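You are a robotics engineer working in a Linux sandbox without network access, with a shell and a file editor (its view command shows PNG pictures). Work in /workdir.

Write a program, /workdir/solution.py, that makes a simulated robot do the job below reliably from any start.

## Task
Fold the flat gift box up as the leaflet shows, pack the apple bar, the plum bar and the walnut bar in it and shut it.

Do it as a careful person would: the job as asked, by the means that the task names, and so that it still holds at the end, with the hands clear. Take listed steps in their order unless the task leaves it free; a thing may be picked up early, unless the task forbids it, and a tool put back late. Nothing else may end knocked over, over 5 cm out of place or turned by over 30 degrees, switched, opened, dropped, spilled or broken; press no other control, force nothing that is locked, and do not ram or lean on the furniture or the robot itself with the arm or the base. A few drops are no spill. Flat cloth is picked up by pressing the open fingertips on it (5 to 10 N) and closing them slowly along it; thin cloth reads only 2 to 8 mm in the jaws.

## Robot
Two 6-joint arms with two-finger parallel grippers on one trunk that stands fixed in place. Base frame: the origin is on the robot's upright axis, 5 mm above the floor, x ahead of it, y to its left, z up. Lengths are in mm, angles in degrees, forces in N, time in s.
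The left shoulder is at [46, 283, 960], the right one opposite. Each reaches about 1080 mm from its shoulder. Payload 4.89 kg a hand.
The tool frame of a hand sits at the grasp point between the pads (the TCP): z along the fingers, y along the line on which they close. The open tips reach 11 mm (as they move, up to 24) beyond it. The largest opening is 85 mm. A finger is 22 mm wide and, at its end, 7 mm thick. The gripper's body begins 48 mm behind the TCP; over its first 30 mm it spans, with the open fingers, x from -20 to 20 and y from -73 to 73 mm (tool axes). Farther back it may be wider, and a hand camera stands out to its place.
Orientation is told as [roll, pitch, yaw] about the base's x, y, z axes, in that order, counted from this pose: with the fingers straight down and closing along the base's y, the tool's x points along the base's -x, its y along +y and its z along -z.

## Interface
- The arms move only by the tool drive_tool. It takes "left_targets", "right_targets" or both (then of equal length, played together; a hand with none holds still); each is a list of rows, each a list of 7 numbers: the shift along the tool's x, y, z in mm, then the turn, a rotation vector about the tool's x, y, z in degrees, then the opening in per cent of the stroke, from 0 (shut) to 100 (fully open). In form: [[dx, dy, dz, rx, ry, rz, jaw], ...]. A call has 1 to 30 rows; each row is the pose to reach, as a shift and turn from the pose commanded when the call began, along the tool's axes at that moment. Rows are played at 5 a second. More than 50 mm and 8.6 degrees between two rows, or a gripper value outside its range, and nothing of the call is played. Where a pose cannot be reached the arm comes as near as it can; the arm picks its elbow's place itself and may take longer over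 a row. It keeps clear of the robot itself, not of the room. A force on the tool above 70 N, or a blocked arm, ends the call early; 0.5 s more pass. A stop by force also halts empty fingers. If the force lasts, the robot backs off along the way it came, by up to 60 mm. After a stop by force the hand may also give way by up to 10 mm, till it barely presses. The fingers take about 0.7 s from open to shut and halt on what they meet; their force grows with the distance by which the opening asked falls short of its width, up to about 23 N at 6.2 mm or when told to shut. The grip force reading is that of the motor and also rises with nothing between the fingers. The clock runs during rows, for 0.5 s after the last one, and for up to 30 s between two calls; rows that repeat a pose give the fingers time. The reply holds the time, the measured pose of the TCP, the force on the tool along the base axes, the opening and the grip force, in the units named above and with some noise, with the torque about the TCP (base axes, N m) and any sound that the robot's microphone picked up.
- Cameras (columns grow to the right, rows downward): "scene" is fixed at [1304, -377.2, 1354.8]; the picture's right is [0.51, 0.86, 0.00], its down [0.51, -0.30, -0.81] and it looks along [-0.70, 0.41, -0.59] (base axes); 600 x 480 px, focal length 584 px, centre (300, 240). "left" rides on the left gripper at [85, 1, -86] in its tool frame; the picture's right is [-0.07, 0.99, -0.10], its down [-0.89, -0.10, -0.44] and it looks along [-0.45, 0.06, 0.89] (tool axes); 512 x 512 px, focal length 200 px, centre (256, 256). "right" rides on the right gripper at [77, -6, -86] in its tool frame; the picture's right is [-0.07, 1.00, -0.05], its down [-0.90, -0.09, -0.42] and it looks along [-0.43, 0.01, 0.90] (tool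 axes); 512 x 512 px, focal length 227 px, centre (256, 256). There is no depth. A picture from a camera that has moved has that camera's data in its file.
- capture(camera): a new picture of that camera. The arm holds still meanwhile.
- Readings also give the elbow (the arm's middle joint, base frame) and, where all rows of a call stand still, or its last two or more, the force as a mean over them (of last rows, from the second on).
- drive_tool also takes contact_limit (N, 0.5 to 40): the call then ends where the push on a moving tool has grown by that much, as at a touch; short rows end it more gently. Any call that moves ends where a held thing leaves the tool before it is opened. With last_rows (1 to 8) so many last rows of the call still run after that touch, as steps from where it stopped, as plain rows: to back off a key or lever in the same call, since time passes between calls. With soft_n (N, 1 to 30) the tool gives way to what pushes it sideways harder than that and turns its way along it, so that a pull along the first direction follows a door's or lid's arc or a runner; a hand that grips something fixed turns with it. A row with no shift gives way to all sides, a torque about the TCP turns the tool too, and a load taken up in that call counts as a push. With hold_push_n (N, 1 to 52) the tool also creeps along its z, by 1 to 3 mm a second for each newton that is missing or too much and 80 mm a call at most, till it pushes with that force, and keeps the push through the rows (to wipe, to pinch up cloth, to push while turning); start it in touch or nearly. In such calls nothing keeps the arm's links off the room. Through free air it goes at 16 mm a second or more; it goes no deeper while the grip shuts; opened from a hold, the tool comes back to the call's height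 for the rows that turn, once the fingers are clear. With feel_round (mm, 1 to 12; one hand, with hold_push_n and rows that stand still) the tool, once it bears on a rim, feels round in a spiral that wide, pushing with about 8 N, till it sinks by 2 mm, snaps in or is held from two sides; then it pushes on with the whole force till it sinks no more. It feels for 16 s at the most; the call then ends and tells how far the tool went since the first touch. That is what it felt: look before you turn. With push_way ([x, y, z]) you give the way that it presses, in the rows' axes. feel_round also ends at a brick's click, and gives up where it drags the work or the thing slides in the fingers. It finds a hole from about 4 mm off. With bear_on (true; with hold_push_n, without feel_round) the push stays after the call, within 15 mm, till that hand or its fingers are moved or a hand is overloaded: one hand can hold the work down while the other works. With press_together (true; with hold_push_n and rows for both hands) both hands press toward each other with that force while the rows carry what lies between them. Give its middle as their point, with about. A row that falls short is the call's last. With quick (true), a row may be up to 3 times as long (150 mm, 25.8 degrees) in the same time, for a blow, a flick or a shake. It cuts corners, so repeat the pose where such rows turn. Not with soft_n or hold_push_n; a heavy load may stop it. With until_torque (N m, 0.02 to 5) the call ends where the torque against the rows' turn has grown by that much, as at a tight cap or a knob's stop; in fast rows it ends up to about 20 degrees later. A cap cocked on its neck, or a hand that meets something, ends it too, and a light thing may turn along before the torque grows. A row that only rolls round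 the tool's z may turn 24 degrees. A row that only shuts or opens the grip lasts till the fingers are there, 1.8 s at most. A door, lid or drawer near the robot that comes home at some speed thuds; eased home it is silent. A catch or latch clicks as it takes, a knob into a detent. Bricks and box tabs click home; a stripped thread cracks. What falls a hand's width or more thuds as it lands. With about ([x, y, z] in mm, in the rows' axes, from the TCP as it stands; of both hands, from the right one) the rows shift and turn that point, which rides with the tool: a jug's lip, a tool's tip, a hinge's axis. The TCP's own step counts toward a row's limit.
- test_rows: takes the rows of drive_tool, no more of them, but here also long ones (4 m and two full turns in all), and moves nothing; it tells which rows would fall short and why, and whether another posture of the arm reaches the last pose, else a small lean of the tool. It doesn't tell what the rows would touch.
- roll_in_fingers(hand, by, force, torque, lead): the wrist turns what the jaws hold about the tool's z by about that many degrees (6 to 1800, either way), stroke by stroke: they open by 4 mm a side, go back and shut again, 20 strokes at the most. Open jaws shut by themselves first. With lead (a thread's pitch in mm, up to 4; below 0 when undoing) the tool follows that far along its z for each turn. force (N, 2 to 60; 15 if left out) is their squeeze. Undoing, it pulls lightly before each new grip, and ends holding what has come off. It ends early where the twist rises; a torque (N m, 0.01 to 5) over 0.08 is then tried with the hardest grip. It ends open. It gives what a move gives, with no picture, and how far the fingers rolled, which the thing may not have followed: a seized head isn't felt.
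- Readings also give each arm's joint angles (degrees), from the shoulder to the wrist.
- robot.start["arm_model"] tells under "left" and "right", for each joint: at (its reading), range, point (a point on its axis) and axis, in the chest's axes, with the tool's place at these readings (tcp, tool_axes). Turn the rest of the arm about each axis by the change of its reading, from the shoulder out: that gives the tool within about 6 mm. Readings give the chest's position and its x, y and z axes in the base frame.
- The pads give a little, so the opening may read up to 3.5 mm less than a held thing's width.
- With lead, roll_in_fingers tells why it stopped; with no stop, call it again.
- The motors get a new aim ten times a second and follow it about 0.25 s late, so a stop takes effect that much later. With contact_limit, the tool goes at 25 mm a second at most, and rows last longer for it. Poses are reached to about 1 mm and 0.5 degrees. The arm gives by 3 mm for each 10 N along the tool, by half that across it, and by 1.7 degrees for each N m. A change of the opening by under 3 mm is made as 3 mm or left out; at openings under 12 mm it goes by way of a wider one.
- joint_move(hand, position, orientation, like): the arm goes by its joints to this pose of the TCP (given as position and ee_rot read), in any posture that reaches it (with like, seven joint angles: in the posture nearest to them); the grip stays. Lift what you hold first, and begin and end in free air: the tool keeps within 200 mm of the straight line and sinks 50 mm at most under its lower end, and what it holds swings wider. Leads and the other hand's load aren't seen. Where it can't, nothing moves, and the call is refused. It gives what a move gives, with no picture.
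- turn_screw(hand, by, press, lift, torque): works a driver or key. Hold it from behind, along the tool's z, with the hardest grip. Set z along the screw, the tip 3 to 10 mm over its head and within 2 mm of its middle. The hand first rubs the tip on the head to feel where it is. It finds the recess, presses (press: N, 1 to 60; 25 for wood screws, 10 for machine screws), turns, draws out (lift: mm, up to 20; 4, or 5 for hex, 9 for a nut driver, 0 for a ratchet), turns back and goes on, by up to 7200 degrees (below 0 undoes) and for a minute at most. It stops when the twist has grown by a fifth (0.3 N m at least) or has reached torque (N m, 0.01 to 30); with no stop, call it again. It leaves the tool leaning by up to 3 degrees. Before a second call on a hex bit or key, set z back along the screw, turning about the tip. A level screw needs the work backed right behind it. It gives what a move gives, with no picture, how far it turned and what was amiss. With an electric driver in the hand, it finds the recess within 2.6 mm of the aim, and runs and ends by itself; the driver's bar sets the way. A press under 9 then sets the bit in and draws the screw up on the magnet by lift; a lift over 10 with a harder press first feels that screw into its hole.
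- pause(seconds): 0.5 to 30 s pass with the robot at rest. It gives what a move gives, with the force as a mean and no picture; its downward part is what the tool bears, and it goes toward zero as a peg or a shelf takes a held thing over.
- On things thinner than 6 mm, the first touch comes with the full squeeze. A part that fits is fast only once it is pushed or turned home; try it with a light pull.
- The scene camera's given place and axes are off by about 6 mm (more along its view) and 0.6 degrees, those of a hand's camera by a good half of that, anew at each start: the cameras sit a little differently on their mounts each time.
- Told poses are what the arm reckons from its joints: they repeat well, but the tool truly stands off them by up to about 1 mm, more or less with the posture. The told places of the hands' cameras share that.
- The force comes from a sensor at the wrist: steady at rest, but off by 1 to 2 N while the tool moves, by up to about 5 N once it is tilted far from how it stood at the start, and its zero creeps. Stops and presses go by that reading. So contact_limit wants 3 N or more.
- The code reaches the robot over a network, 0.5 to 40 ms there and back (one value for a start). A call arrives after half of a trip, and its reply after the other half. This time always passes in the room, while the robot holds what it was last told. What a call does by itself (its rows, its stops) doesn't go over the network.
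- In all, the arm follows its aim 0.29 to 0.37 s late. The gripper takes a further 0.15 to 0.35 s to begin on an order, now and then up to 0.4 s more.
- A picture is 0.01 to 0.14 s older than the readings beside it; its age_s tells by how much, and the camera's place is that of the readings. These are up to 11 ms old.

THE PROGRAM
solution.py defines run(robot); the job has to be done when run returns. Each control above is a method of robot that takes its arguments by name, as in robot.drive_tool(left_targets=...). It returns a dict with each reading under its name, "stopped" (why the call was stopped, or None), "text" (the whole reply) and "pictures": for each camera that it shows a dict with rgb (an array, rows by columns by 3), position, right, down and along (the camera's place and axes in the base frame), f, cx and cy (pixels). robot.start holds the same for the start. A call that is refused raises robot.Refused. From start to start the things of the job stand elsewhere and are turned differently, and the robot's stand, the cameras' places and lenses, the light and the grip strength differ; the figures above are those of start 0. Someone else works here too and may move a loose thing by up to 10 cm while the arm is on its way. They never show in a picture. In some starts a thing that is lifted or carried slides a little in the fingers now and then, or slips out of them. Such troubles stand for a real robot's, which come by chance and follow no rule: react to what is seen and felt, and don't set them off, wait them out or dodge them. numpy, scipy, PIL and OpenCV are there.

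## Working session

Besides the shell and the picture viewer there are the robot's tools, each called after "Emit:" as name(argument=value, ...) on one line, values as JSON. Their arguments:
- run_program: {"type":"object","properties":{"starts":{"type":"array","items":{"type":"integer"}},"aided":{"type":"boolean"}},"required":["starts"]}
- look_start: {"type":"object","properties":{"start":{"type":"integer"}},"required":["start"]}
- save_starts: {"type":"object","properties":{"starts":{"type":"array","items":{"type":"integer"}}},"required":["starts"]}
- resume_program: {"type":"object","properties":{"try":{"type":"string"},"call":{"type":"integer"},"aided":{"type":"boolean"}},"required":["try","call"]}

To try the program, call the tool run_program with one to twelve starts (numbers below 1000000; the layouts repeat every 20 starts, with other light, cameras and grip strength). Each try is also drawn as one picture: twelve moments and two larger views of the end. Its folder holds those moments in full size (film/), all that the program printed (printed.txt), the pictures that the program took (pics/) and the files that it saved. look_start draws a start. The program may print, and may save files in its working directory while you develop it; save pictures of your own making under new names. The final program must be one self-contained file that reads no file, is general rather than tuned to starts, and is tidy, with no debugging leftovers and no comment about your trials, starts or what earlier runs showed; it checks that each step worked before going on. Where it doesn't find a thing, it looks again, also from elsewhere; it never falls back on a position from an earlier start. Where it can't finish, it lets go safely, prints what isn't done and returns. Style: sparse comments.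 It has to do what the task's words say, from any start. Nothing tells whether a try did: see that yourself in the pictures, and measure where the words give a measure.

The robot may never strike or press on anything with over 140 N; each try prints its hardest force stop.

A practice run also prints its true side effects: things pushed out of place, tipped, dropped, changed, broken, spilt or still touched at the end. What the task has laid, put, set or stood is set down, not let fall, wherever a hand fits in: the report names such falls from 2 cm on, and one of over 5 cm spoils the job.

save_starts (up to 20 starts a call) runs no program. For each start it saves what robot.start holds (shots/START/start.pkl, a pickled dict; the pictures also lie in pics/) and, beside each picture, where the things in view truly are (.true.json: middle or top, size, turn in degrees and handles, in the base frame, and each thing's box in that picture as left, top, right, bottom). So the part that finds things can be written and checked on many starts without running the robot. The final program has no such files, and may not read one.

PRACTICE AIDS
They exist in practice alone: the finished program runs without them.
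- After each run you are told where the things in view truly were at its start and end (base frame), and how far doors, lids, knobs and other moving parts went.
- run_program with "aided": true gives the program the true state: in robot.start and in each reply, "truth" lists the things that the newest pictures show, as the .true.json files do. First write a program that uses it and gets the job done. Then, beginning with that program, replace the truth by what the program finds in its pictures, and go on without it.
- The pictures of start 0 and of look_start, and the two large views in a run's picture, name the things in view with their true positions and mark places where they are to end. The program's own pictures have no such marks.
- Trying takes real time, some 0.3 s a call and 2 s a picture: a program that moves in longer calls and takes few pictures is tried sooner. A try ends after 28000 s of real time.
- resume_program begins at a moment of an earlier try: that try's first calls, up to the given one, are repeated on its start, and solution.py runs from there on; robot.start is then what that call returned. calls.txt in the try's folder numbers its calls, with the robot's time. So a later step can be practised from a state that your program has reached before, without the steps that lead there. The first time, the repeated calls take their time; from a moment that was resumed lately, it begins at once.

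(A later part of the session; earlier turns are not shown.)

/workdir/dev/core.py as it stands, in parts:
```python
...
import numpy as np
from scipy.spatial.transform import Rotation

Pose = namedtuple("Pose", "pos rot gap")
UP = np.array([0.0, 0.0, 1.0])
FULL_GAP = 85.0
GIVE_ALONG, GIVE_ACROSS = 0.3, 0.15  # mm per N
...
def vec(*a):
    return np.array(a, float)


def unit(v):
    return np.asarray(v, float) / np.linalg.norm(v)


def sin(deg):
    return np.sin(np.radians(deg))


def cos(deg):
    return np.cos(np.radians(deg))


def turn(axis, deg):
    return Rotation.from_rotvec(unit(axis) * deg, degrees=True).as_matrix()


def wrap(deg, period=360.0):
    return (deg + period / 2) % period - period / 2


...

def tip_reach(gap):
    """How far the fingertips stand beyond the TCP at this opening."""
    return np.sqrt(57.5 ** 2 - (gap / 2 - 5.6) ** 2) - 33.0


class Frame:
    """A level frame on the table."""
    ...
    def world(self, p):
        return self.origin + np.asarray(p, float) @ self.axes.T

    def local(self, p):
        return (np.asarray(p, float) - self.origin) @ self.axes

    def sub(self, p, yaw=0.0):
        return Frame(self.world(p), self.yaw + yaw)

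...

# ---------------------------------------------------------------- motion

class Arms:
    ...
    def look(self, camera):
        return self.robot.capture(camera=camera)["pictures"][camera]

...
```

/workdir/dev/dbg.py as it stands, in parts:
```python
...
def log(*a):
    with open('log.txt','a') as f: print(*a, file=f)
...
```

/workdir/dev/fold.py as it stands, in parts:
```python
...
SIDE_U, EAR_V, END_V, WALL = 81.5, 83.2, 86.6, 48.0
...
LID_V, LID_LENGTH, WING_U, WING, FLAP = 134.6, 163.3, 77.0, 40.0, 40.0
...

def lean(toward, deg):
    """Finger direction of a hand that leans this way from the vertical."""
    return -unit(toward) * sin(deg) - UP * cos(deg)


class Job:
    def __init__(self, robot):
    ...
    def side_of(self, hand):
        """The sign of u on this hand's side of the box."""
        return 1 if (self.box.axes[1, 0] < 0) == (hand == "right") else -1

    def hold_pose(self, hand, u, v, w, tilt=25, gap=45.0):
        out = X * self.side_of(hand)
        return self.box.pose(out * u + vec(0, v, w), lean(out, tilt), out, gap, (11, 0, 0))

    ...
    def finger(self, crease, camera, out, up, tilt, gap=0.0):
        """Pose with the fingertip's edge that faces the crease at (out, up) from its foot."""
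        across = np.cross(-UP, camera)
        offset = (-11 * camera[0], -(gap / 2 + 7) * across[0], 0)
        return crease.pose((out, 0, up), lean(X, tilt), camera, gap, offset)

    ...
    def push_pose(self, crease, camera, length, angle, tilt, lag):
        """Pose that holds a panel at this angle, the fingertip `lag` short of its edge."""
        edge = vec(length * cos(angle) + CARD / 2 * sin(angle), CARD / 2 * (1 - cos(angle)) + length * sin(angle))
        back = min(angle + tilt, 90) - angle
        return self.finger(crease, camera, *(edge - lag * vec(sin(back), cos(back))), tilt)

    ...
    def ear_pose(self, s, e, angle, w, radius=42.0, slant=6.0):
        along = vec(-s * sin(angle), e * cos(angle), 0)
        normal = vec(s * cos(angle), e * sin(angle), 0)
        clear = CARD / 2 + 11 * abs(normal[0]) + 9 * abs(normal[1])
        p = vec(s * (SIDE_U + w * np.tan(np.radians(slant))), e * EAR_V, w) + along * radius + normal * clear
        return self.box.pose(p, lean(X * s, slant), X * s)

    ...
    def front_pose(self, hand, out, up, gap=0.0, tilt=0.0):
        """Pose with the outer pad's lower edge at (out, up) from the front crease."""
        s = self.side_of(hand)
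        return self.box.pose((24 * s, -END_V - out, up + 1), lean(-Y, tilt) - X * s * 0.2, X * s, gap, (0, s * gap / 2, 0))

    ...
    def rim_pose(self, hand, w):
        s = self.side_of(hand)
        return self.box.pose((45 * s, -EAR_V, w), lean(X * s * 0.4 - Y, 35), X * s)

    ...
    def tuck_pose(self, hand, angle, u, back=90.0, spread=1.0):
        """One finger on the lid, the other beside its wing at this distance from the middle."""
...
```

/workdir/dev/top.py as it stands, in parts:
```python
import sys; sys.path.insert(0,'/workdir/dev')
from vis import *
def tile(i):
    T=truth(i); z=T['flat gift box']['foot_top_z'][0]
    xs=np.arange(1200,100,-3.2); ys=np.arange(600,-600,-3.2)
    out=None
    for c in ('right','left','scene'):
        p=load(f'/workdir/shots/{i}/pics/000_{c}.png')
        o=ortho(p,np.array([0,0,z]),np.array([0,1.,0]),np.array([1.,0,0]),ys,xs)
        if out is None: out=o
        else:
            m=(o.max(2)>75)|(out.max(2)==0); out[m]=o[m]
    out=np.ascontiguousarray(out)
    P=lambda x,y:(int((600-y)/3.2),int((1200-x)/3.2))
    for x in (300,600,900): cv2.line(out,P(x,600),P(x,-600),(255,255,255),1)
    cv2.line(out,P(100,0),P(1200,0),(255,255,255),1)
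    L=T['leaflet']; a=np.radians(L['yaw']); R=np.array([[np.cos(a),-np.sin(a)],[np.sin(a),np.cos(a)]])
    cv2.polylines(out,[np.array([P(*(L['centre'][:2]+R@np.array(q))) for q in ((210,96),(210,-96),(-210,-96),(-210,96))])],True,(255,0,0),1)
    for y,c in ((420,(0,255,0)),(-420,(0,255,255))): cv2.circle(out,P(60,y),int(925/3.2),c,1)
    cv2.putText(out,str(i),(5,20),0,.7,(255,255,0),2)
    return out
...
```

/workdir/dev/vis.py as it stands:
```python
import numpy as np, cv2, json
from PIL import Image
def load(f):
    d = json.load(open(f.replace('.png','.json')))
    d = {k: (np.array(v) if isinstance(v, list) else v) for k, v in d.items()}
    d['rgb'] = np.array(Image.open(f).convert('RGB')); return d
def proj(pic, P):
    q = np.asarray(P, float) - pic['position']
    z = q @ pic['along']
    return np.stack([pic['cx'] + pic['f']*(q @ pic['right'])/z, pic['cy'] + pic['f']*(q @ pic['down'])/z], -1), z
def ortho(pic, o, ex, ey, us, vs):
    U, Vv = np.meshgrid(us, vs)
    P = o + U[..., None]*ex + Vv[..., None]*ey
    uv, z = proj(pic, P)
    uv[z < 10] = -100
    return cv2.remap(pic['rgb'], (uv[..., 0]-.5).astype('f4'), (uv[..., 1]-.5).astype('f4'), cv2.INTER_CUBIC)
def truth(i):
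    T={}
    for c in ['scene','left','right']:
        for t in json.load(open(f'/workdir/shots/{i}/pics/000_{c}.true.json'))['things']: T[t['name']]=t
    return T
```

View /tmp/m.png

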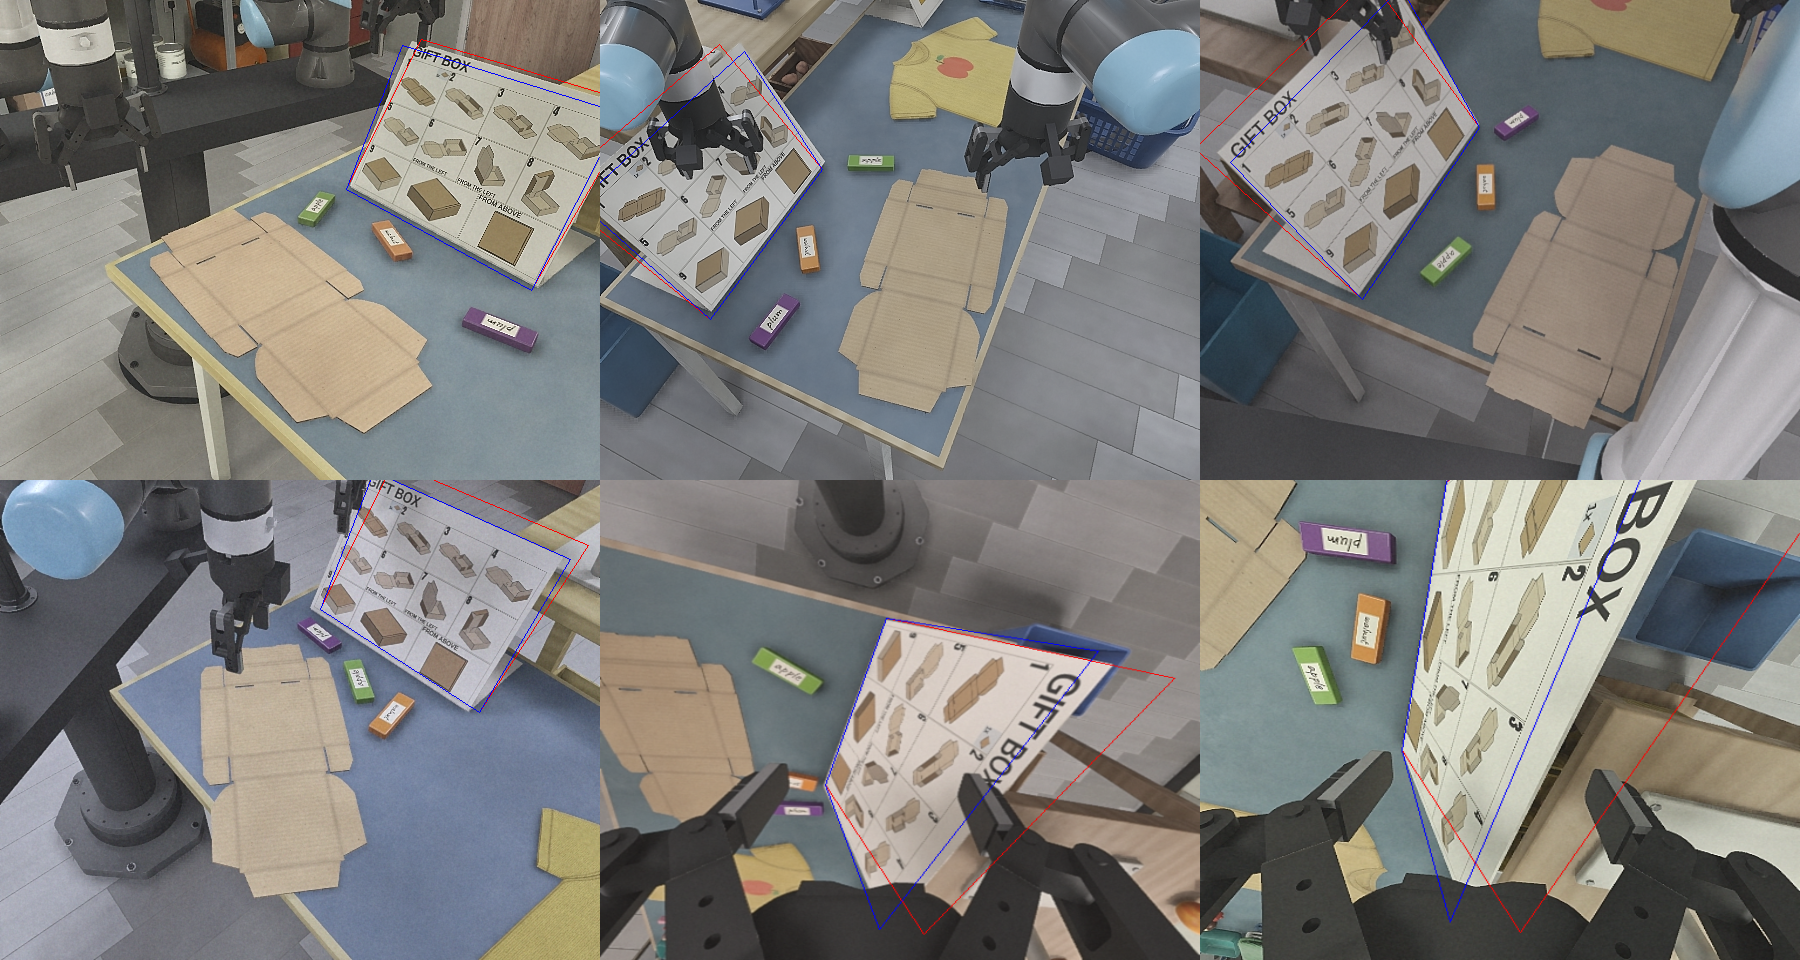

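```bash
cd /workdir && cat > dev/reach.py <<'E'
# ---------------------------------------------------------------- reach

BASES = {"left": vec(60, 420, 960), "right": vec(60, -420, 960)}
UPPER_ARM, FOREARM, WRIST_SIDE, WRIST_LINK, TOOL_LENGTH = 425.0, 392.0, 134.0, 100.0, 242.0
HAND_BALLS = np.array([(0, 0, 8, 15), (0, 20, -30, 22), (0, -20, -30, 22), (0, 45, -62, 24), (0, -45, -62, 24),
                       (0, 0, -95, 42), (-20, 0, -130, 42), (0, 0, -170, 45), (0, 0, -215, 45), (78, 0, -100, 26)], float)
LEAFLET_HALF, LEAFLET_SLOPE = 210.0, vec(0, 153, 265)
Posture = namedtuple("Posture", "spare roll balls radii")


def posture(hand, pos, rot):
    """Reach to spare (mm), wrist roll and covering balls of an arm at any array of tool poses."""
    def dot(a, b):
        return (a * b).sum(-1)

    side, base = (1 if hand == "left" else -1), BASES[hand]
    fingers = rot[..., 2]
    centre = pos - TOOL_LENGTH * fingers - base
    radius = np.maximum(np.hypot(centre[..., 0], centre[..., 1]), WRIST_SIDE)
    pan = np.arctan2(centre[..., 1], centre[..., 0]) + side * np.arcsin(WRIST_SIDE / radius)
    ahead = np.stack([np.cos(pan), np.sin(pan), 0 * pan], -1)
    left = np.cross(UP, ahead)
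    link = np.cross(fingers, left)
    link /= np.linalg.norm(link, axis=-1, keepdims=True)
    knee = centre - WRIST_LINK * link
    out, up = dot(knee, ahead), knee[..., 2]
    span = np.hypot(out, up)
    rise = np.arctan2(up, out) + np.arccos(np.clip(
        (UPPER_ARM ** 2 + span ** 2 - FOREARM ** 2) / (2 * UPPER_ARM * span), -1, 1))
    elbow = UPPER_ARM * (ahead * np.cos(rise)[..., None] + UP * np.sin(rise)[..., None])
    wrist, inward = knee + side * 127 * left, -side * 138 * left
    links = [(inward + elbow / 2, inward + elbow, 56, 5), (inward + elbow, elbow, 60, 4), (elbow, wrist, 42, 10),
             (wrist + side * 20 * left, knee, 43, 4), (knee, centre, 43, 3), (centre, centre - 20 * fingers, 43, 2)]
    balls = [base + a + t * (b - a) for a, b, _, count in links for t in np.linspace(0, 1, count)]
    balls += [pos + rot @ ball[:3] for ball in HAND_BALLS]
    radii = np.r_[[r for _, _, r, count in links for _ in range(count)], HAND_BALLS[:, 3]]
    roll = np.degrees(np.arctan2(dot(rot[..., 1], link), -dot(rot[..., 0], link)))
    spare = np.minimum.reduce([UPPER_ARM + FOREARM - span, out - 120, 4 * (175 - np.abs(roll))])
    return Posture(spare, roll, np.stack(balls, -2), radii)


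def leaflet_gap(leaflet, points):
    p = leaflet.local(points)
    height = np.clip(p @ LEAFLET_SLOPE / (LEAFLET_SLOPE @ LEAFLET_SLOPE), 0, 1)
    nearest = np.clip(p[..., :1], -LEAFLET_HALF, LEAFLET_HALF) * X + height[..., None] * LEAFLET_SLOPE
    return np.linalg.norm(p - nearest, axis=-1)


def arms_gap(one, other):
    gaps = np.linalg.norm(one.balls[..., :, None, :] - other.balls[..., None, :, :], axis=-1)
    return (gaps - one.radii[:, None] - other.radii).min((-1, -2))

E
cat > dev/evalreach.py <<'E'
import sys, pickle; sys.path.insert(0,'/workdir/dev')
from vis import truth
for f in ('core','fold','reach'): exec(open(f'/workdir/dev/{f}.py').read())
s=pickle.load(open('/workdir/shots/0/start.pkl','rb'))
class R: start=s
a=Arms(R)
for h in a.aim:
    p=posture(h,a.aim[h].pos,a.aim[h].rot); print(p.spare,p.roll,p.balls[9].round(),s[h+'_elbow'],s[h+'_joint angles'])
def leaf(T):
    L=T['leaflet']; return Frame((*L['centre'][:2],L['foot_top_z'][0]),L['yaw']).sub((0,-96,0))
for i in range(20):
    T=truth(i); b=T['flat gift box']; j=Job(R); j.box=Frame((*b['centre'][:2],b['foot_top_z'][0]),b['yaw']); L=leaf(T)
    for h in ('left','right'):
        s=j.side_of(h); cr=j.box.sub((s*SIDE_U,0,0),90-90*s); wc=j.box.sub((s*WING_U,235,0),90-90*s)
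        K={'hold':j.hold_pose(h,25,0,0),'pry':j.finger(cr,X,54,0,0),'push':j.push_pose(cr,X,48,35,20,9),'bear':j.ear_pose(s,1,-25,26),'bear2':j.ear_pose(s,1,80,26),'fear':j.ear_pose(s,-1,-25,26),
           'fpry':j.front_pose(h,124,0),'lock':j.front_pose(h,65,55,70,42),'pres':j.hold_pose(h,58,-83,50,25,0),'lhold':j.hold_pose(h,25,215,0),'wing':j.finger(wc,X,46,0,0),
           'flap':j.finger(j.box.sub((s*20,298,0),90),-X,46,0,0),'rim':j.rim_pose(h,50),'tuck':j.tuck_pose(h,180,90)}
        out=''
        for k,p in K.items():
            q=posture(h,p.pos,p.rot); g=(leaflet_gap(L,q.balls)-q.radii).min()
            if q.spare<25: out+=f' {k}:R{q.spare:.0f}'
            if g<20: out+=f' {k}:L{g:.0f}'
        print(i,h[0],out)
E
python3 dev/evalreach.py
```

```text
272.5593184999974 -5.817552042212845 [ 106.  415. 1382.] [104.9, 408.0, 1382.1] [5.8, 6.2, 0.0, 96.6, 102.8, 90.0, 5.8]
294.8737996244512 2.834137722349168 [ 150. -416. 1375.] [149.9, -409.0, 1375.2] [2.8, 12.3, 0.0, 100.7, 113.0, 90.0, 2.8]
0 l  push:L17 flap:R-76 flap:L6
0 r  flap:R-61
1 l  flap:R-106 flap:L15
1 r  lhold:R-30 wing:R-50 flap:R-183
2 l  push:L-21 fpry:R-56 fpry:L-27 lock:R-155 lock:L-27 rim:R-70 rim:L-27 tuck:L-13
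2 r 
3 l  lhold:R12 wing:R-7 flap:R-94
3 r 
4 l  push:L18 bear2:R-2 bear2:L13 lhold:R-60 lhold:L-42 wing:R-73 wing:L-38 flap:R-236 flap:L-23
4 r  flap:R-66
5 l  flap:R-47 flap:L-48
5 r  fpry:R-31 lock:R-158 rim:R-45
6 l  fpry:R-79 lock:R-193 rim:R-108 tuck:R-3
6 r 
7 l  flap:R-72
7 r 
8 l  flap:R-80
8 r  fear:R-27 fpry:R-31 lock:R-30 pres:R-8 rim:R-51 tuck:R24
9 l  push:L-7 lhold:R-7 lhold:L-40 wing:R-21 wing:L-35 flap:R-183 flap:L-15 tuck:L5
9 r  flap:R-57
10 l  flap:R-2 flap:L-47
10 r  lhold:R8 wing:R-11 flap:R-98
11 l  bear2:R18 lhold:R-43 lhold:L-17 wing:R-56 wing:L-13 flap:R-219 flap:L7
11 r  fpry:R22 lock:R-43 rim:R9
12 l  push:L3 bear:R19 bear2:R4 lhold:R-80 lhold:L-12 wing:R-97 wing:L-11 flap:R-250 flap:L15 tuck:L9
12 r 
13 l  lhold:R-35 wing:R-56 flap:R-181 rim:L18
13 r 
14 l  push:L18 lhold:R-48 wing:R-65 flap:R-219
14 r  flap:R14
15 l  push:L-2 lhold:L15 tuck:L16
15 r  fpry:R4 lock:R-36 rim:R-12
16 l  push:L14 lhold:R17 lhold:L6 wing:R2 wing:L-16 flap:R-157 flap:L-7
16 r  flap:R-91
17 l  lhold:R11 wing:R-6 flap:R-159
17 r  flap:R-32
18 l  push:L-2 wing:R12 flap:R-142 tuck:L8
18 r 
19 l  push:L6 flap:R-99 tuck:L12
19 r  flap:R-119
```

```bash
cd /workdir && python3 - <<'E'
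import sys; sys.path.insert(0,'dev')
from vis import *
exec(open('dev/core.py').read())
from collections import defaultdict
S=defaultdict(list)
for i in range(40):
    T=truth(i); b=T['flat gift box']; B=Frame((*b['centre'][:2],b['foot_top_z'][0]),b['yaw'])
    g=lambda us,vs,w:np.array([(u,v,w) for u in us for v in vs],float)
    L=T['leaflet']; Lf=Frame((*L['centre'][:2],B.origin[2]),L['yaw']).sub((0,-96,0))
    pts={'card':B.world(g(range(-60,61,10),range(-60,280,10),3)),'table':Lf.world(g(range(-150,300,10),range(-100,-20,10),0)),
         'leaf':Lf.world(np.array([(u,153*t,265*t) for u in range(-190,191,10) for t in np.linspace(.1,.9,9)]))}
    for n,t in T.items():
        if n.endswith(' bar'): pts[n]=Frame((*t['centre'][:2],B.origin[2]),t['yaw']).world(g((-42,-39,-36,36,39,42),(-6,0,6),t['size'][2]))
    for c in ('scene','left','right'):
        p=load(f'shots/{i}/pics/000_{c}.png'); H,W=p['rgb'].shape[:2]; F={}
        for k,P in pts.items():
            uv,z=proj(p,P); ok=(z>10)&(uv>0).all(1)&(uv<(W,H)).all(1)
            col=p['rgb'][uv[ok,1].astype(int),uv[ok,0].astype(int)].astype(float)
            l=np.log(col+8); ch=np.hypot(l[:,0]-l[:,2],l[:,1]-(l[:,0]+l[:,2])/2)
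            keep=(col.max(1)>70)&((ch>.3) if 'bar' in k else True)
            if keep.sum()<.7*len(P): continue
            l=np.median(l[keep],0); F[k]=np.array([l[0]-l[2],l[1]-(l[0]+l[2])/2,l.mean()])
            S[k].append(F[k])
        if 'card' in F:
            for k in F:
                if k!='card': S[k+'-card'].append(F[k]-F['card'])
for k,v in S.items(): print(k,len(v),np.percentile(v,[0,5,50,95,100],axis=0).T.round(2).tolist())
E
rm -f /tmp/m.png; python3 - <<'E'
import sys; sys.path.insert(0,'/workdir/dev')
from vis import *
exec(open('/workdir/dev/core.py').read())
acc=[]
for i,c in ((6,'scene'),(8,'scene'),(2,'right'),(15,'right')):
    T=truth(i); b=T['flat gift box']; B=Frame((*b['centre'][:2],b['foot_top_z'][1]),b['yaw'])
    p=load(f'/workdir/shots/{i}/pics/000_{c}.png')
    o=ortho(p,B.origin,B.axes[:,0],B.axes[:,1],np.arange(-150,150,.7),np.arange(360,-210,-.7)).copy()
    for v in range(-200,360,20): cv2.line(o,(0,int((360-v)/.7)),(12 if v%100 else 30,int((360-v)/.7)),(255,0,0),1)
    acc.append(o)
Image.fromarray(np.hstack(acc)).save('/tmp/m.png')
E
```

```text
card 109 [[0.08, 0.17, 0.29, 0.4, 0.53], [-0.05, -0.02, 0.05, 0.11, 0.16], [4.72, 4.92, 5.09, 5.24, 5.29]]
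table 106 [[-0.49, -0.26, -0.14, -0.03, 0.01], [-0.08, -0.05, 0.03, 0.1, 0.14], [4.53, 4.64, 4.85, 5.07, 5.25]]
leaf 80 [[-0.24, -0.06, 0.05, 0.13, 0.25], [-0.08, -0.05, 0.01, 0.07, 0.1], [4.89, 5.06, 5.21, 5.4, 5.43]]
apple bar 63 [[-0.01, 0.21, 0.32, 0.47, 0.6], [0.23, 0.26, 0.36, 0.46, 0.52], [4.32, 4.73, 4.91, 5.1, 5.14]]
plum bar 46 [[-0.35, -0.22, -0.1, 0.02, 0.08], [-0.5, -0.49, -0.39, -0.31, -0.22], [4.54, 4.62, 4.76, 4.93, 5.03]]
walnut bar 81 [[0.33, 0.47, 0.77, 1.04, 1.26], [-0.05, -0.02, 0.08, 0.23, 0.3], [4.39, 4.8, 4.96, 5.19, 5.43]]
table-card 95 [[-0.53, -0.5, -0.42, -0.35, -0.34], [-0.11, -0.09, -0.02, 0.03, 0.07], [-0.42, -0.38, -0.24, -0.05, 0.0]]
leaf-card 69 [[-0.32, -0.28, -0.22, -0.18, -0.15], [-0.1, -0.07, -0.04, 0.0, 0.01], [-0.04, -0.0, 0.14, 0.31, 0.36]]
apple bar-card 54 [[-0.11, -0.06, 0.05, 0.15, 0.17], [0.2, 0.22, 0.31, 0.41, 0.43], [-0.67, -0.34, -0.19, -0.02, 0.05]]
plum bar-card 38 [[-0.49, -0.45, -0.37, -0.32, -0.3], [-0.56, -0.52, -0.42, -0.34, -0.32], [-0.49, -0.46, -0.32, -0.18, -0.12]]
walnut bar-card 71 [[-0.01, 0.13, 0.47, 0.73, 0.9], [-0.13, -0.07, 0.02, 0.15, 0.21], [-0.6, -0.3, -0.11, 0.13, 0.27]]
```

View /tmp/m.png

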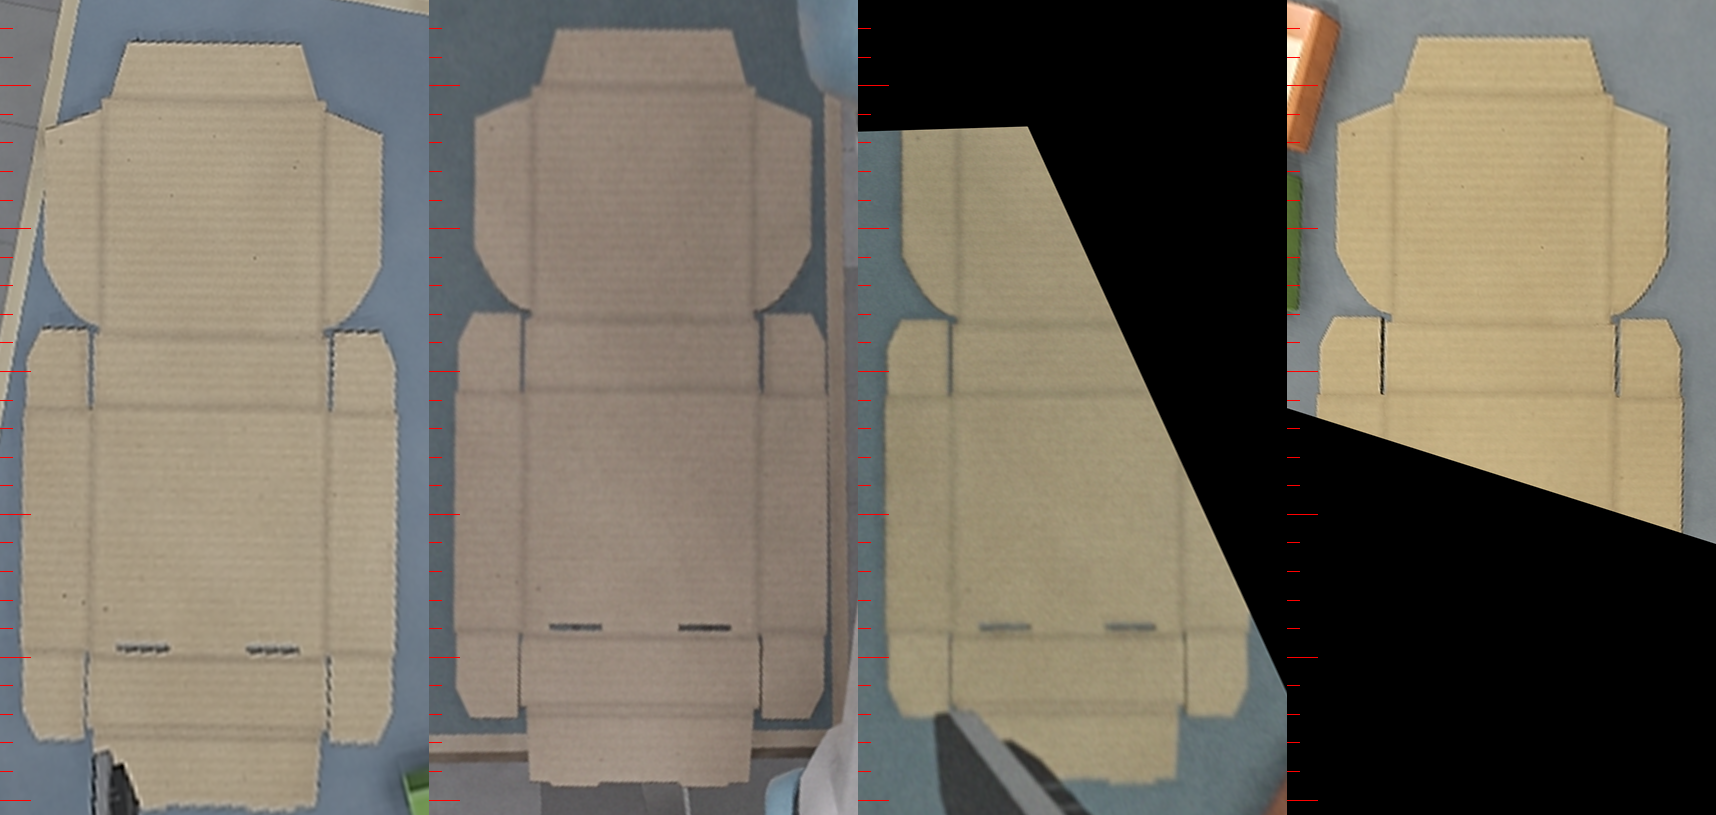

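```bash
cd /workdir && python3 - <<'E'
s=open('dev/core.py').read()
a=s.index('# ---------------------------------------------------------------- motion')
head,motion=s[:a],s[a:]
head=head.replace("from scipy.spatial","from scipy.optimize import least_squares\nfrom scipy.spatial").replace("UP = np.array([0.0, 0.0, 1.0])\n","X, Y, UP = np.eye(3)\nOTHER = {\"left\": \"right\", \"right\": \"left\"}\n")
head=head.replace('''def tip_reach''','''def lean(toward, deg):
    """Finger direction of a hand that leans this way from the vertical."""
    return -unit(toward) * sin(deg) - UP * cos(deg)


def tip_reach''')
open('dev/a_core.py','w').write(head); open('dev/e_motion.py','w').write(motion)
E
mv dev/reach.py dev/d_reach.py
cat > dev/b_blank.py <<'E'
# ---------------------------------------------------------------- the box's pattern
# Box frame: u across the base, v from the front wall toward the lid, w up from the table.

CARD = 3.0
SIDE_U, EAR_V, END_V, WALL = 81.5, 83.2, 86.6, 48.0
INNER_LENGTH = 52.3
LID_V, LID_LENGTH, WING_U, RIM = 134.6, 163.3, 77.0, 40.0
FLAP_V = LID_V + LID_LENGTH
Slab = namedtuple("Slab", "rot shift outline sure")


def pattern():
    """For each panel its parent, the way it points from its crease, and its flat outline."""
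    def strip(v0, v1, u0, u1):
        return [(u0, v0), (u1, v1), (-u1, v1), (-u0, v0)]

    panels = {
        "base": (None, Y, strip(-END_V, END_V, SIDE_U, SIDE_U)),
        "front": ("base", -Y, strip(-END_V, -134.5, 83, 83)),
        "top": ("front", -Y, strip(-134.5, -141.4, 79, 79)),
        "inner": ("top", -Y, strip(-141.4, -187, 79, 76)),
        "back": ("base", Y, strip(END_V, LID_V, SIDE_U, SIDE_U)),
        "lid": ("back", Y, strip(LID_V, FLAP_V, WING_U, WING_U)),
        "flap": ("lid", Y, strip(FLAP_V, FLAP_V + RIM, 72, 61)),
    }
    wing = [(77, 140), (91, 147), (103, 159), (112, 173), (117, 187), (117, 277), (77, 293)]
    for s in (1, -1):
        panels["side", s] = ("base", X * s, [(s * SIDE_U, EAR_V), (s * 129.5, EAR_V),
                                             (s * 129.5, -EAR_V), (s * SIDE_U, -EAR_V)])
        panels["wing", s] = ("lid", X * s, [(s * u, v) for u, v in wing])
        for e, end in ((1, 138), (-1, 142)):
            ear = [(84.5, EAR_V), (128, EAR_V), (128, end - 16), (118, end), (84.5, end)]
            panels["ear", s, e] = (("side", s), Y * e, [(s * u, e * v) for u, v in ear])
    return panels


PANELS = pattern()


def folded(folds):
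    """Where each panel lies in the box frame at these crease angles."""
    slabs = {None: Slab(np.eye(3), np.zeros(3), None, True)}
    for name, (parent, outward, outline) in PANELS.items():
        angle, on = folds.get(name, 0), slabs[parent]
        hinge, spin = vec(*outline[0], CARD / 2), turn(np.cross(outward, UP), angle)
        slabs[name] = Slab(on.rot @ spin, on.shift + on.rot @ (hinge - spin @ hinge),
                           cv2.convexHull(np.float32(outline))[:, 0].astype(float), on.sure and angle in (0, 90))
    del slabs[None]
    return slabs


def on_slab(slab, flat, w=CARD / 2):
    return np.c_[flat, np.full(len(flat), w)] @ slab.rot.T + slab.shift


def within(outline, flat):
    edges, to = np.roll(outline, -1, 0) - outline, flat[..., None, :] - outline
    return (edges[:, 0] * to[..., 1] - edges[:, 1] * to[..., 0] >= -1e-6).all(-1)


def along_outline(outline, step):
    """Points along a polygon's edges, and the edges' directions there."""
    points, ways = [], []
    for a, b in zip(outline, np.roll(outline, -1, 0)):
        count = int(np.linalg.norm(b - a) / step) + 1
        points += [a + (b - a) * (i + 0.5) / count for i in range(count)]
        ways += [unit(b - a)] * count
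    return np.array(points), np.array(ways)


def rim_points(slabs, step=10):
    return np.vstack([on_slab(s, along_outline(s.outline, step)[0]) for s in slabs.values()])


def face_points(slab, step=5):
    (u0, v0), (u1, v1) = slab.outline.min(0), slab.outline.max(0)
    flat = np.mgrid[u0 + 3:u1 - 2:step, v0 + 3:v1 - 2:step].reshape(2, -1).T
    return on_slab(slab, flat[within(slab.outline, flat)])


def strikes(slabs, eye, rays):
    """Which rays from the eye (box frame) meet the card."""
    struck = np.zeros(rays.shape[:-1], bool)
    for slab in slabs.values():
        origin, ways = (eye - slab.shift) @ slab.rot, rays @ slab.rot
        for w in (0, CARD / 2, CARD):
            far = (w - origin[2]) / (ways[..., 2] + 1e-12)
            struck |= (far > 0) & within(slab.outline, origin[:2] + far[..., None] * ways[..., :2])
    return struck


E
cat > dev/c_vision.py <<'E'
# ---------------------------------------------------------------- vision

WARM, GREEN, LIGHT = range(3)
BAR_LENGTH, BAR_WIDTH, BAR_HEIGHT = 101.0, 34.5, 17.0
BAR_COLOURS = {
    "apple": lambda warm, green: (green > 0.15) & (warm > -0.25) & (warm < green),
    "plum": lambda warm, green: green < -0.2,
    "walnut": lambda warm, green: (warm > 0.2) & (green < 0.4 * warm),
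}
Bar = namedtuple("Bar", "frame length width")


class View:
    """A picture as warmth, greenness and lightness, with the camera that took it."""

    def __init__(self, camera, picture, error):
        self.camera = camera
        red, green, blue = np.moveaxis(np.log(cv2.GaussianBlur(np.float32(picture["rgb"]), (0, 0), 0.7) + 8), 2, 0)
        self.tones = np.dstack([red - blue, green - (red + blue) / 2, (red + green + blue) / 3])
        self.focal, self.middle = picture["f"], vec(picture["cx"], picture["cy"])
        self.told = vec(*picture["position"]), np.column_stack([picture[k] for k in ("right", "down", "along")])
        self.correct(error)

    def correct(self, error):
        eye, axes = self.told
        self.eye = eye + axes @ error[:3]
        self.axes = axes @ Rotation.from_rotvec(error[3:], degrees=True).as_matrix()

    def project(self, points):
        p = (points - self.eye) @ self.axes
        return np.where(p[..., 2:] > 20, self.middle + self.focal * p[..., :2] / np.maximum(p[..., 2:], 20), -1e4)

    def rays(self, pixels):
        return (pixels - self.middle) / self.focal @ self.axes[:, :2].T + self.axes[:, 2]

    def sample(self, pixels):
        """Tones at these pixels; NaN outside the picture."""
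        grid = np.float32(pixels - 0.5).reshape(len(pixels), -1, 2)
        tones = cv2.remap(self.tones, grid, None, cv2.INTER_LINEAR, borderValue=(np.nan,) * 3)
        return tones.reshape(*pixels.shape[:-1], 3)

    def at(self, points):
        return self.sample(self.project(points))


class Grid:
    """A level square of cells, rows along x and columns along y."""

    def __init__(self, middle, half, step):
        self.corner, self.step = vec(*middle) - (half, half, 0), step
        self.points = self.corner + np.moveaxis(np.mgrid[0:2 * half + 0.1:step, 0:2 * half + 0.1:step, 0:1], 0, -1)[:, :, 0]

    def cells(self, points):
        return np.clip(np.rint((points - self.corner)[..., :2] / self.step), 0, len(self.points) - 1).astype(np.int32)

    def read(self, image, points):
        cells = self.cells(points)
        return image[cells[..., 0], cells[..., 1]]

    def cover(self, polygons):
        mask = np.zeros(self.points.shape[:2], np.uint8)
        for polygon in polygons:
            cv2.fillConvexPoly(mask, cv2.convexHull(self.cells(polygon)[:, ::-1].copy()), 1)
        return mask > 0

    def depth(self, mask):
        """Distance from the mask's border, positive inside."""
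        inside, outside = (cv2.distanceTransform(np.uint8(m), cv2.DIST_L2, 5) for m in (mask, ~mask))
        return np.clip(inside - outside, -250, 250) * self.step

    def match(self, image, half, stencil, yaws):
        """The frame at which stencil(grid, frame) gathers the most of the image, and how much."""
        patch, best = Grid((0, 0, 0), half, self.step), (None, -np.inf)
        for yaw in yaws:
            scores = cv2.filter2D(np.float32(image), -1, np.float32(stencil(patch, Frame((0, 0, 0), yaw))),
                                  borderType=cv2.BORDER_CONSTANT)
            if scores.max() > best[1]:
                best = Frame(self.points.reshape(-1, 3)[scores.argmax()], yaw), scores.max()
        return best


def rectangle(x0, x1, y0, y1, z=0.0):
    return np.array([(x0, y0, z), (x1, y0, z), (x1, y1, z), (x0, y1, z)])


def contrast(inside, outside):
    return inside / inside.sum() - outside / outside.sum()


def blend(layers):
    """Mean of the layers where they are known, else zero."""
    layers = np.array(layers, float)
    return np.nansum(layers, 0) / np.maximum(np.isfinite(layers).sum(0), 1)


def outline_marks(view, box, slabs, reach):
    """Points on the box's silhouette, their outward normals in the picture, and where the picture has the edge."""
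    points, ahead = [], []
    for slab in slabs.values():
        flat, ways = along_outline(slab.outline, 7)
        for w in (0, CARD) if slab.sure else ():
            points.append(on_slab(slab, flat, w))
            ahead.append(on_slab(slab, flat + ways, w))
    points, ahead = np.vstack(points), np.vstack(ahead)
    pixels = view.project(box.world(points))
    normals = (view.project(box.world(ahead)) - pixels)[:, ::-1] * (1, -1)
    normals /= np.linalg.norm(normals, axis=1, keepdims=True) + 1e-9
    probes = pixels[:, None] + normals[:, None] * vec(-6, -3, -0.15, 0.15, 3, 6)[:, None]
    card = strikes(slabs, box.local(view.eye), view.rays(probes) @ box.axes)
    sense = card[:, :3].sum(1) - card[:, 3:].sum(1)
    keep = np.abs(sense) == 3
    points, pixels, normals = points[keep], pixels[keep], (normals * sense[:, None] / 3)[keep]
    if not keep.any():
        return points, normals, pixels

    steps = np.arange(-40, 40.1, 0.5)
    tones = view.sample(pixels[:, None] + normals[:, None] * steps[:, None])
    kernel = np.float32([[0, 0, 1, 1, 1, 1, 0.6] + [0] * 8]) / 4.6
    inner, outer = cv2.filter2D(tones, -1, kernel), cv2.filter2D(tones, -1, kernel[:, ::-1].copy())
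    bright = np.nanpercentile(np.r_[inner[:, len(steps) // 2, LIGHT], 0], 80)
    lit = (inner[..., LIGHT] > bright - 0.6) & (outer[..., LIGHT] > bright - 0.7)
    span = np.maximum(reach * view.focal / np.linalg.norm(box.world(points) - view.eye, axis=1), 2.5)[:, None]
    drop = np.where(lit & (np.abs(steps) <= span), (inner - outer)[..., WARM], 0)
    peak = (drop * (1 - 0.25 * np.abs(steps) / span)).argmax(1)
    height = drop[np.arange(len(drop)), peak, None]
    weight = np.maximum(drop - 0.6 * height, 0) * (np.abs(steps - steps[peak, None]) < 3) + 1e-12
    offset = np.where(height[:, 0] > 0.14, weight @ steps / weight.sum(1), np.nan)
    seen = lit[:, len(steps) // 2]
    return points[seen], normals[seen], (pixels + normals * offset[:, None])[seen]


def misses(view, box, marks):
    points, normals, edges = marks
    return ((view.project(box.world(points)) - edges) * normals).sum(1)


class Eyes:
    def __init__(self, robot):
        self.robot = robot
        self.errors = {camera: np.zeros(6) for camera in ("scene", "left", "right")}
        self.card = {}

    def view(self, camera, picture=None):
        picture = picture or self.robot.capture(camera=camera)["pictures"][camera]
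        return View(camera, picture, self.errors[camera])

    def search(self, views, slabs, height):
        """The box's rough place, from its outline against the cooler table."""
        grid, layers = Grid((650, -50, height), 600, 5), []
        for view in views:
            tones = view.at(grid.points)
            warm = np.where(tones[..., LIGHT] > np.percentile(view.tones[..., LIGHT], 75) - 0.6, tones[..., WARM], np.nan)
            layers.append(np.clip(warm - np.nanmedian(np.r_[warm.ravel(), 0]), -0.25, 0.3))

        def stencil(patch, frame):
            inside = patch.cover(frame.world(on_slab(s, s.outline)) for s in slabs.values())
            return contrast(inside, ~inside & (patch.depth(inside) > -22))

        return grid.match(blend(layers), 380, stencil, range(0, 360, 3))[0]

    def fit(self, views, box, slabs, reaches, height_doubt=0.01, calibrate=False):
        """Lay the box's silhouette on the pictures' edges; if asked, also find how the cameras sit."""
        cameras = sorted({v.camera for v in views}) if calibrate else []
        doubts = np.concatenate([(30, 30, height_doubt, 10)] + [
            vec(3, 3, 4, 0.35, 0.35, 0.35) * (2 if c == "scene" else 1) for c in cameras])
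        state = np.concatenate([np.zeros(4)] + [self.errors[c] for c in cameras])

        def apply(x):
            self.errors.update(zip(cameras, x[4:].reshape(-1, 6).copy()))
            for view in views:
                view.correct(self.errors[view.camera])
            return Frame(box.origin + x[:3], box.yaw + x[3])

        def residuals(x, marks, scale):
            frame = apply(x)
            miss = np.nan_to_num(np.concatenate([misses(v, frame, m) for v, m in zip(views, marks)]))
            return np.r_[np.sign(miss) * np.sqrt(np.log1p((miss / scale) ** 2)), x / doubts]

        for reach in reaches:
            frame = apply(state)
            marks = [outline_marks(v, frame, slabs, reach) for v in views]
            state = least_squares(residuals, state, x_scale=doubts, args=(marks, max(1, reach / 4)), max_nfev=15).x
        return apply(state)

    def agreement(self, views, box, slabs):
        """The share of the silhouette that the pictures bear out, in the direction where it is least."""
        shares = np.zeros((2, 2))
        for view in views:
            marks = outline_marks(view, box, slabs, 4)
            miss = np.nan_to_num(misses(view, box, marks), nan=99)
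            pixels = view.project(box.world(marks[0]))
            for share, way in zip(shares, (X, Y)):
                slope = np.abs(((view.project(box.world(marks[0] + way)) - pixels) * marks[1]).sum(1))
                share += slope @ (np.abs(miss) < 2), slope.sum()
        return (shares[:, 0] / (shares[:, 1] + 2)).min()

    def learn_card(self, views, box, slabs):
        """Note the card's tone in each camera: all other colours are judged against it."""
        points = box.world(np.vstack([face_points(s, 10) for s in slabs.values()]))
        for camera in {v.camera for v in views}:
            tones = np.vstack([v.at(points) for v in views if v.camera == camera])
            tones = tones[np.isfinite(tones[:, WARM])]
            if len(tones) > 100:
                self.card[camera] = np.median(tones[tones[:, WARM] > np.percentile(tones[:, WARM], 80) - 0.1], 0)

    def layers(self, views, points):
        """For each view the warmth and greenness against the card's, and where nothing dark is in the way."""
        for view in views:
            if view.camera in self.card:
                warm, green, light = np.moveaxis(view.at(points) - self.card[view.camera], -1, 0)
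                yield warm, green, light > -0.75

    def shows(self, views, box, folds, name, **otherwise):
        """How much of a panel is seen where it would be with other crease angles."""
        slabs, votes = folded(folds), []
        points = face_points(folded({**folds, name: otherwise.pop("angle"), **otherwise})[name])
        for view in views:
            eye = box.local(view.eye)
            warm, green, lit = next(self.layers([view], box.world(points)))
            votes += list(((np.abs(warm) < 0.16) & (np.abs(green) < 0.12))[lit & ~strikes(slabs, eye, points - eye)])
        return np.sum(votes) / (len(votes) + 3)

    def bare_table(self, views, grid):
        votes = [np.where(lit, (warm < -0.32) & (warm > -0.7) & (np.abs(green) < 0.17), np.nan)
                 for warm, green, lit in self.layers(views, grid.points)]
        return np.where(np.isfinite(votes).any(0), blend(votes), np.nan)

    def find_leaflet(self, views, box):
        """The middle of the leaflet's foot, y toward its back; None if there is none."""
        grid = Grid(box.origin, 700, 5)
        table = np.nan_to_num(self.bare_table(views, grid), nan=0.3)
        table[grid.cover([box.world(rectangle(-140, 140, -200, 350))])] = 0.7

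        def stencil(patch, frame):
            under = patch.cover([frame.world(rectangle(-LEAFLET_HALF, LEAFLET_HALF, 0, 110))])
            around = patch.cover([frame.world(rectangle(-LEAFLET_HALF - 30, LEAFLET_HALF + 30, -30, 0))]) & ~under
            ends = patch.cover([frame.world(rectangle(-LEAFLET_HALF - 30, LEAFLET_HALF + 30, 0, 50))]) & ~under
            foot = patch.cover([frame.world(rectangle(-LEAFLET_HALF, LEAFLET_HALF, 0, 25))])
            return contrast(around, foot) + contrast(ends, under)

        leaflet, score = grid.match(table, 270, stencil, range(0, 360, 2))
        return leaflet if score > 1.0 else None

    def find_bar(self, views, name, middle, half):
        """The bar of this name within so many mm of a point on the table, or None."""
        def coloured(grid):
            return blend([np.where(lit, BAR_COLOURS[name](warm, green), np.nan)
                          for warm, green, lit in self.layers(views, grid.points)])

        def stencil(patch, frame):
            along, across, _ = np.moveaxis(np.abs(frame.local(patch.points)), -1, 0)
            ends = (along > 28) & (along < BAR_LENGTH / 2) & (across < BAR_WIDTH / 2)
            return contrast(ends, (along < 75) & (across < 45) & ((along > 64) | (across > 32)))

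        grid = Grid(middle + UP * BAR_HEIGHT, half, 3)
        frame, score = grid.match(coloured(grid), 90, stencil, range(0, 180, 6))
        if score < 0.3:
            return None
        grid = Grid(frame.origin, 80, 1)
        mask = (coloured(grid) > 0.4) & grid.cover([frame.world(rectangle(-68, 68, -32, 32))])
        mask = cv2.morphologyEx(np.uint8(mask), cv2.MORPH_OPEN, np.ones((3, 3), np.uint8))
        if mask.sum() < 300:
            return None
        centre, sides, yaw = cv2.minAreaRect(np.float32(grid.points[mask > 0][:, :2]))
        return Bar(Frame((*centre, middle[2]), yaw + 90 * (sides[0] < sides[1])), max(sides), min(sides))


E
cat > dev/tv.py <<'E'
import sys, pickle, time; sys.path.insert(0,'/workdir/dev')
from vis import truth
for f in ('a_core','b_blank','c_vision','d_reach'): exec(open(f'/workdir/dev/{f}.py').read())
cv2.setNumThreads(1)
def one(i):
    T=truth(i); b=T['flat gift box']; B=Frame((*b['centre'][:2],b['foot_top_z'][0]),b['yaw'])
    s=pickle.load(open(f'/workdir/shots/{i}/start.pkl','rb')); e=Eyes(None); t=time.process_time()
    V=[e.view(c,p) for c,p in s['pictures'].items()]; sl=folded({})
    f0=e.search(V,sl,740); f=e.fit(V,f0,sl,(25,12,5),10,True); e.learn_card(V,f,sl)
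    d=lambda f,B,p=360: 'None' if f is None else '(%.0f %.0f %.0f %.0fd)'%(*B.local(f.origin),wrap(f.yaw-B.yaw,p))
    L=T['leaflet']; Lf=Frame((*L['centre'][:2],B.origin[2]),L['yaw']).sub((0,-96,0))
    out=f"{i} {d(f,B)} q{e.agreement(V,f,sl):.2f} L{d(e.find_leaflet(V,f),Lf)}"
    for n in BAR_COLOURS:
        bar=e.find_bar(V,n,f.origin,560); t_=T[n+' bar']
        out+=' '+n[0]+('None' if bar is None else '%.0f/%.0f'%(np.linalg.norm(bar.frame.origin[:2]-t_['centre'][:2]),wrap(bar.frame.yaw-t_['yaw'],180)))
    return out+' %.1fs'%(time.process_time()-t)
from multiprocessing import Pool
with Pool(4) as p: print('\n'.join(p.map(one,range(40))))
E
nproc; OMP_NUM_THREADS=1 python3 dev/tv.py
```

```text
2
0 (-1 -3 1 -0d) q0.73 L(-2 1 1 1d) a6/0 p6/1 w499/-76 2.3s
1 (-1 -4 4 0d) q0.89 L(503 -229 4 -98d) a3/0 p8/0 w3/0 2.3s
2 (-1 0 -1 0d) q0.96 L(502 -197 -1 -94d) a11/1 p7/1 w8/-1 2.3s
3 (2 -3 1 -0d) q0.94 L(-4 -1 1 -1d) a5/0 p4/1 w8/0 2.2s
4 (-1 -2 -3 0d) q0.93 L(553 -163 -3 -90d) a6/-1 p8/-1 w7/1 2.3s
5 (-1 0 1 -0d) q0.93 L(-8 6 1 0d) a5/-0 p9/1 w8/-1 2.3s
6 (1 4 -0 -0d) q0.90 L(-4 3 -0 -2d) a12/0 p6/-1 w8/-1 2.2s
7 (-445 485 4 -68d) q0.08 L(248 292 4 -1d) aNone p647/-3 wNone 2.3s
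8 (-39 707 3 104d) q0.24 L(128 -217 3 162d) aNone p800/28 w6/0 2.3s
9 (-1 -3 -0 1d) q0.91 L(490 -218 -0 -94d) a5/0 p5/1 w10/0 2.2s
10 (-1 -4 5 1d) q0.92 L(460 -214 5 -91d) a12/0 p7/0 w8/0 2.3s
11 (-0 -3 0 0d) q0.67 L(-4 1 0 0d) a2/2 p9/-0 w6/-1 2.3s
12 (-3 -1 2 -0d) q0.94 L(486 -214 2 -94d) a3/11 p4/-2 w10/-0 2.3s
13 (1 -1 1 0d) q0.89 L(479 -213 1 -95d) a1/0 p5/1 w4/-0 2.4s
14 (-1 -3 4 0d) q0.98 L(426 -209 4 -94d) a1/-0 p3/0 w3/0 2.3s
15 (-2 -2 -1 -0d) q0.92 L(-8 1 -1 1d) a3/-1 p5/-1 w6/-1 2.3s
16 (0 -5 6 -0d) q0.98 L(475 -191 6 -95d) a5/0 p1/0 w463/-48 2.3s
17 (-2 -4 6 -0d) q0.73 L(465 -224 6 -98d) a3/0 p4/1 w2/0 2.3s
18 (0 -5 -0 -0d) q0.96 L(418 -217 -0 -96d) a4/2 p632/62 w4/0 2.3s
19 (-1 -3 1 0d) q0.96 L(480 -194 1 -92d) a2/-0 p1/0 w5/-1 2.4s
20 (-3 -1 3 -1d) q0.81 L(456 -193 3 -97d) a8/-0 p5/-0 w3/-0 2.3s
21 (0 0 -2 0d) q0.89 L(5 -2 -2 0d) a7/-0 p4/8 w10/0 2.3s
22 (3 3 -1 0d) q0.97 L(494 -195 -1 -90d) a5/1 p6/-0 w210/-89 2.3s
23 (1 -2 -1 -0d) q0.90 L(481 -230 -1 -97d) a2/0 p4/0 w6/0 2.3s
24 (-0 -4 -1 0d) q0.94 L(555 -158 -1 -90d) a6/-0 p11/0 w13/-0 2.3s
25 (-3 -0 1 -0d) q0.94 L(429 -229 1 -96d) a5/0 p8/-0 w3/1 2.4s
26 (-2 2 2 -0d) q0.94 L(-3 1 2 -2d) a11/-0 p6/-0 w11/-0 2.4s
27 (-2 -2 3 0d) q0.91 L(478 -205 3 -93d) a4/-0 p6/-0 w3/0 2.3s
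28 (-54 746 -10 93d) q0.35 L(446 314 -10 4d) aNone p648/2 w8/1 2.4s
29 (1 -2 3 0d) q0.97 L(491 -220 3 -94d) a8/1 p6/1 w9/4 2.4s
30 (-5 -1 5 1d) q0.91 L(456 -208 5 -91d) a10/-0 p8/0 w3/0 2.3s
31 (0 -5 6 0d) q0.77 L(453 -208 6 -92d) a7/-1 p4/-0 w13/-4 2.4s
32 (1 -1 1 0d) q0.95 L(485 -213 1 -96d) a3/-3 p6/0 w6/0 2.4s
33 (0 -3 -0 0d) q0.91 L(474 -222 -0 -95d) a3/-3 p4/-1 w6/-0 2.3s
34 (1 -6 6 0d) q0.98 L(424 -216 6 -94d) a3/-1 p11/2 w7/1 2.4s
35 (2 -0 -0 -0d) q0.95 L(5 3 -0 1d) a7/-0 p6/-1 w8/-0 2.4s
36 (1 -1 2 -0d) q0.98 L(474 -191 2 -91d) a6/-0 p4/-1 w10/0 2.3s
37 (-2 -6 4 0d) q0.74 L(464 -222 4 -96d) a2/-0 p5/1 w6/1 2.3s
38 (1 -0 2 -0d) q0.98 L(426 -212 2 -96d) a5/0 p3/1 w7/0 2.3s
39 (-2 -3 2 0d) q0.93 L(482 -188 2 -92d) a2/1 p2/0 w8/-0 2.3s
```

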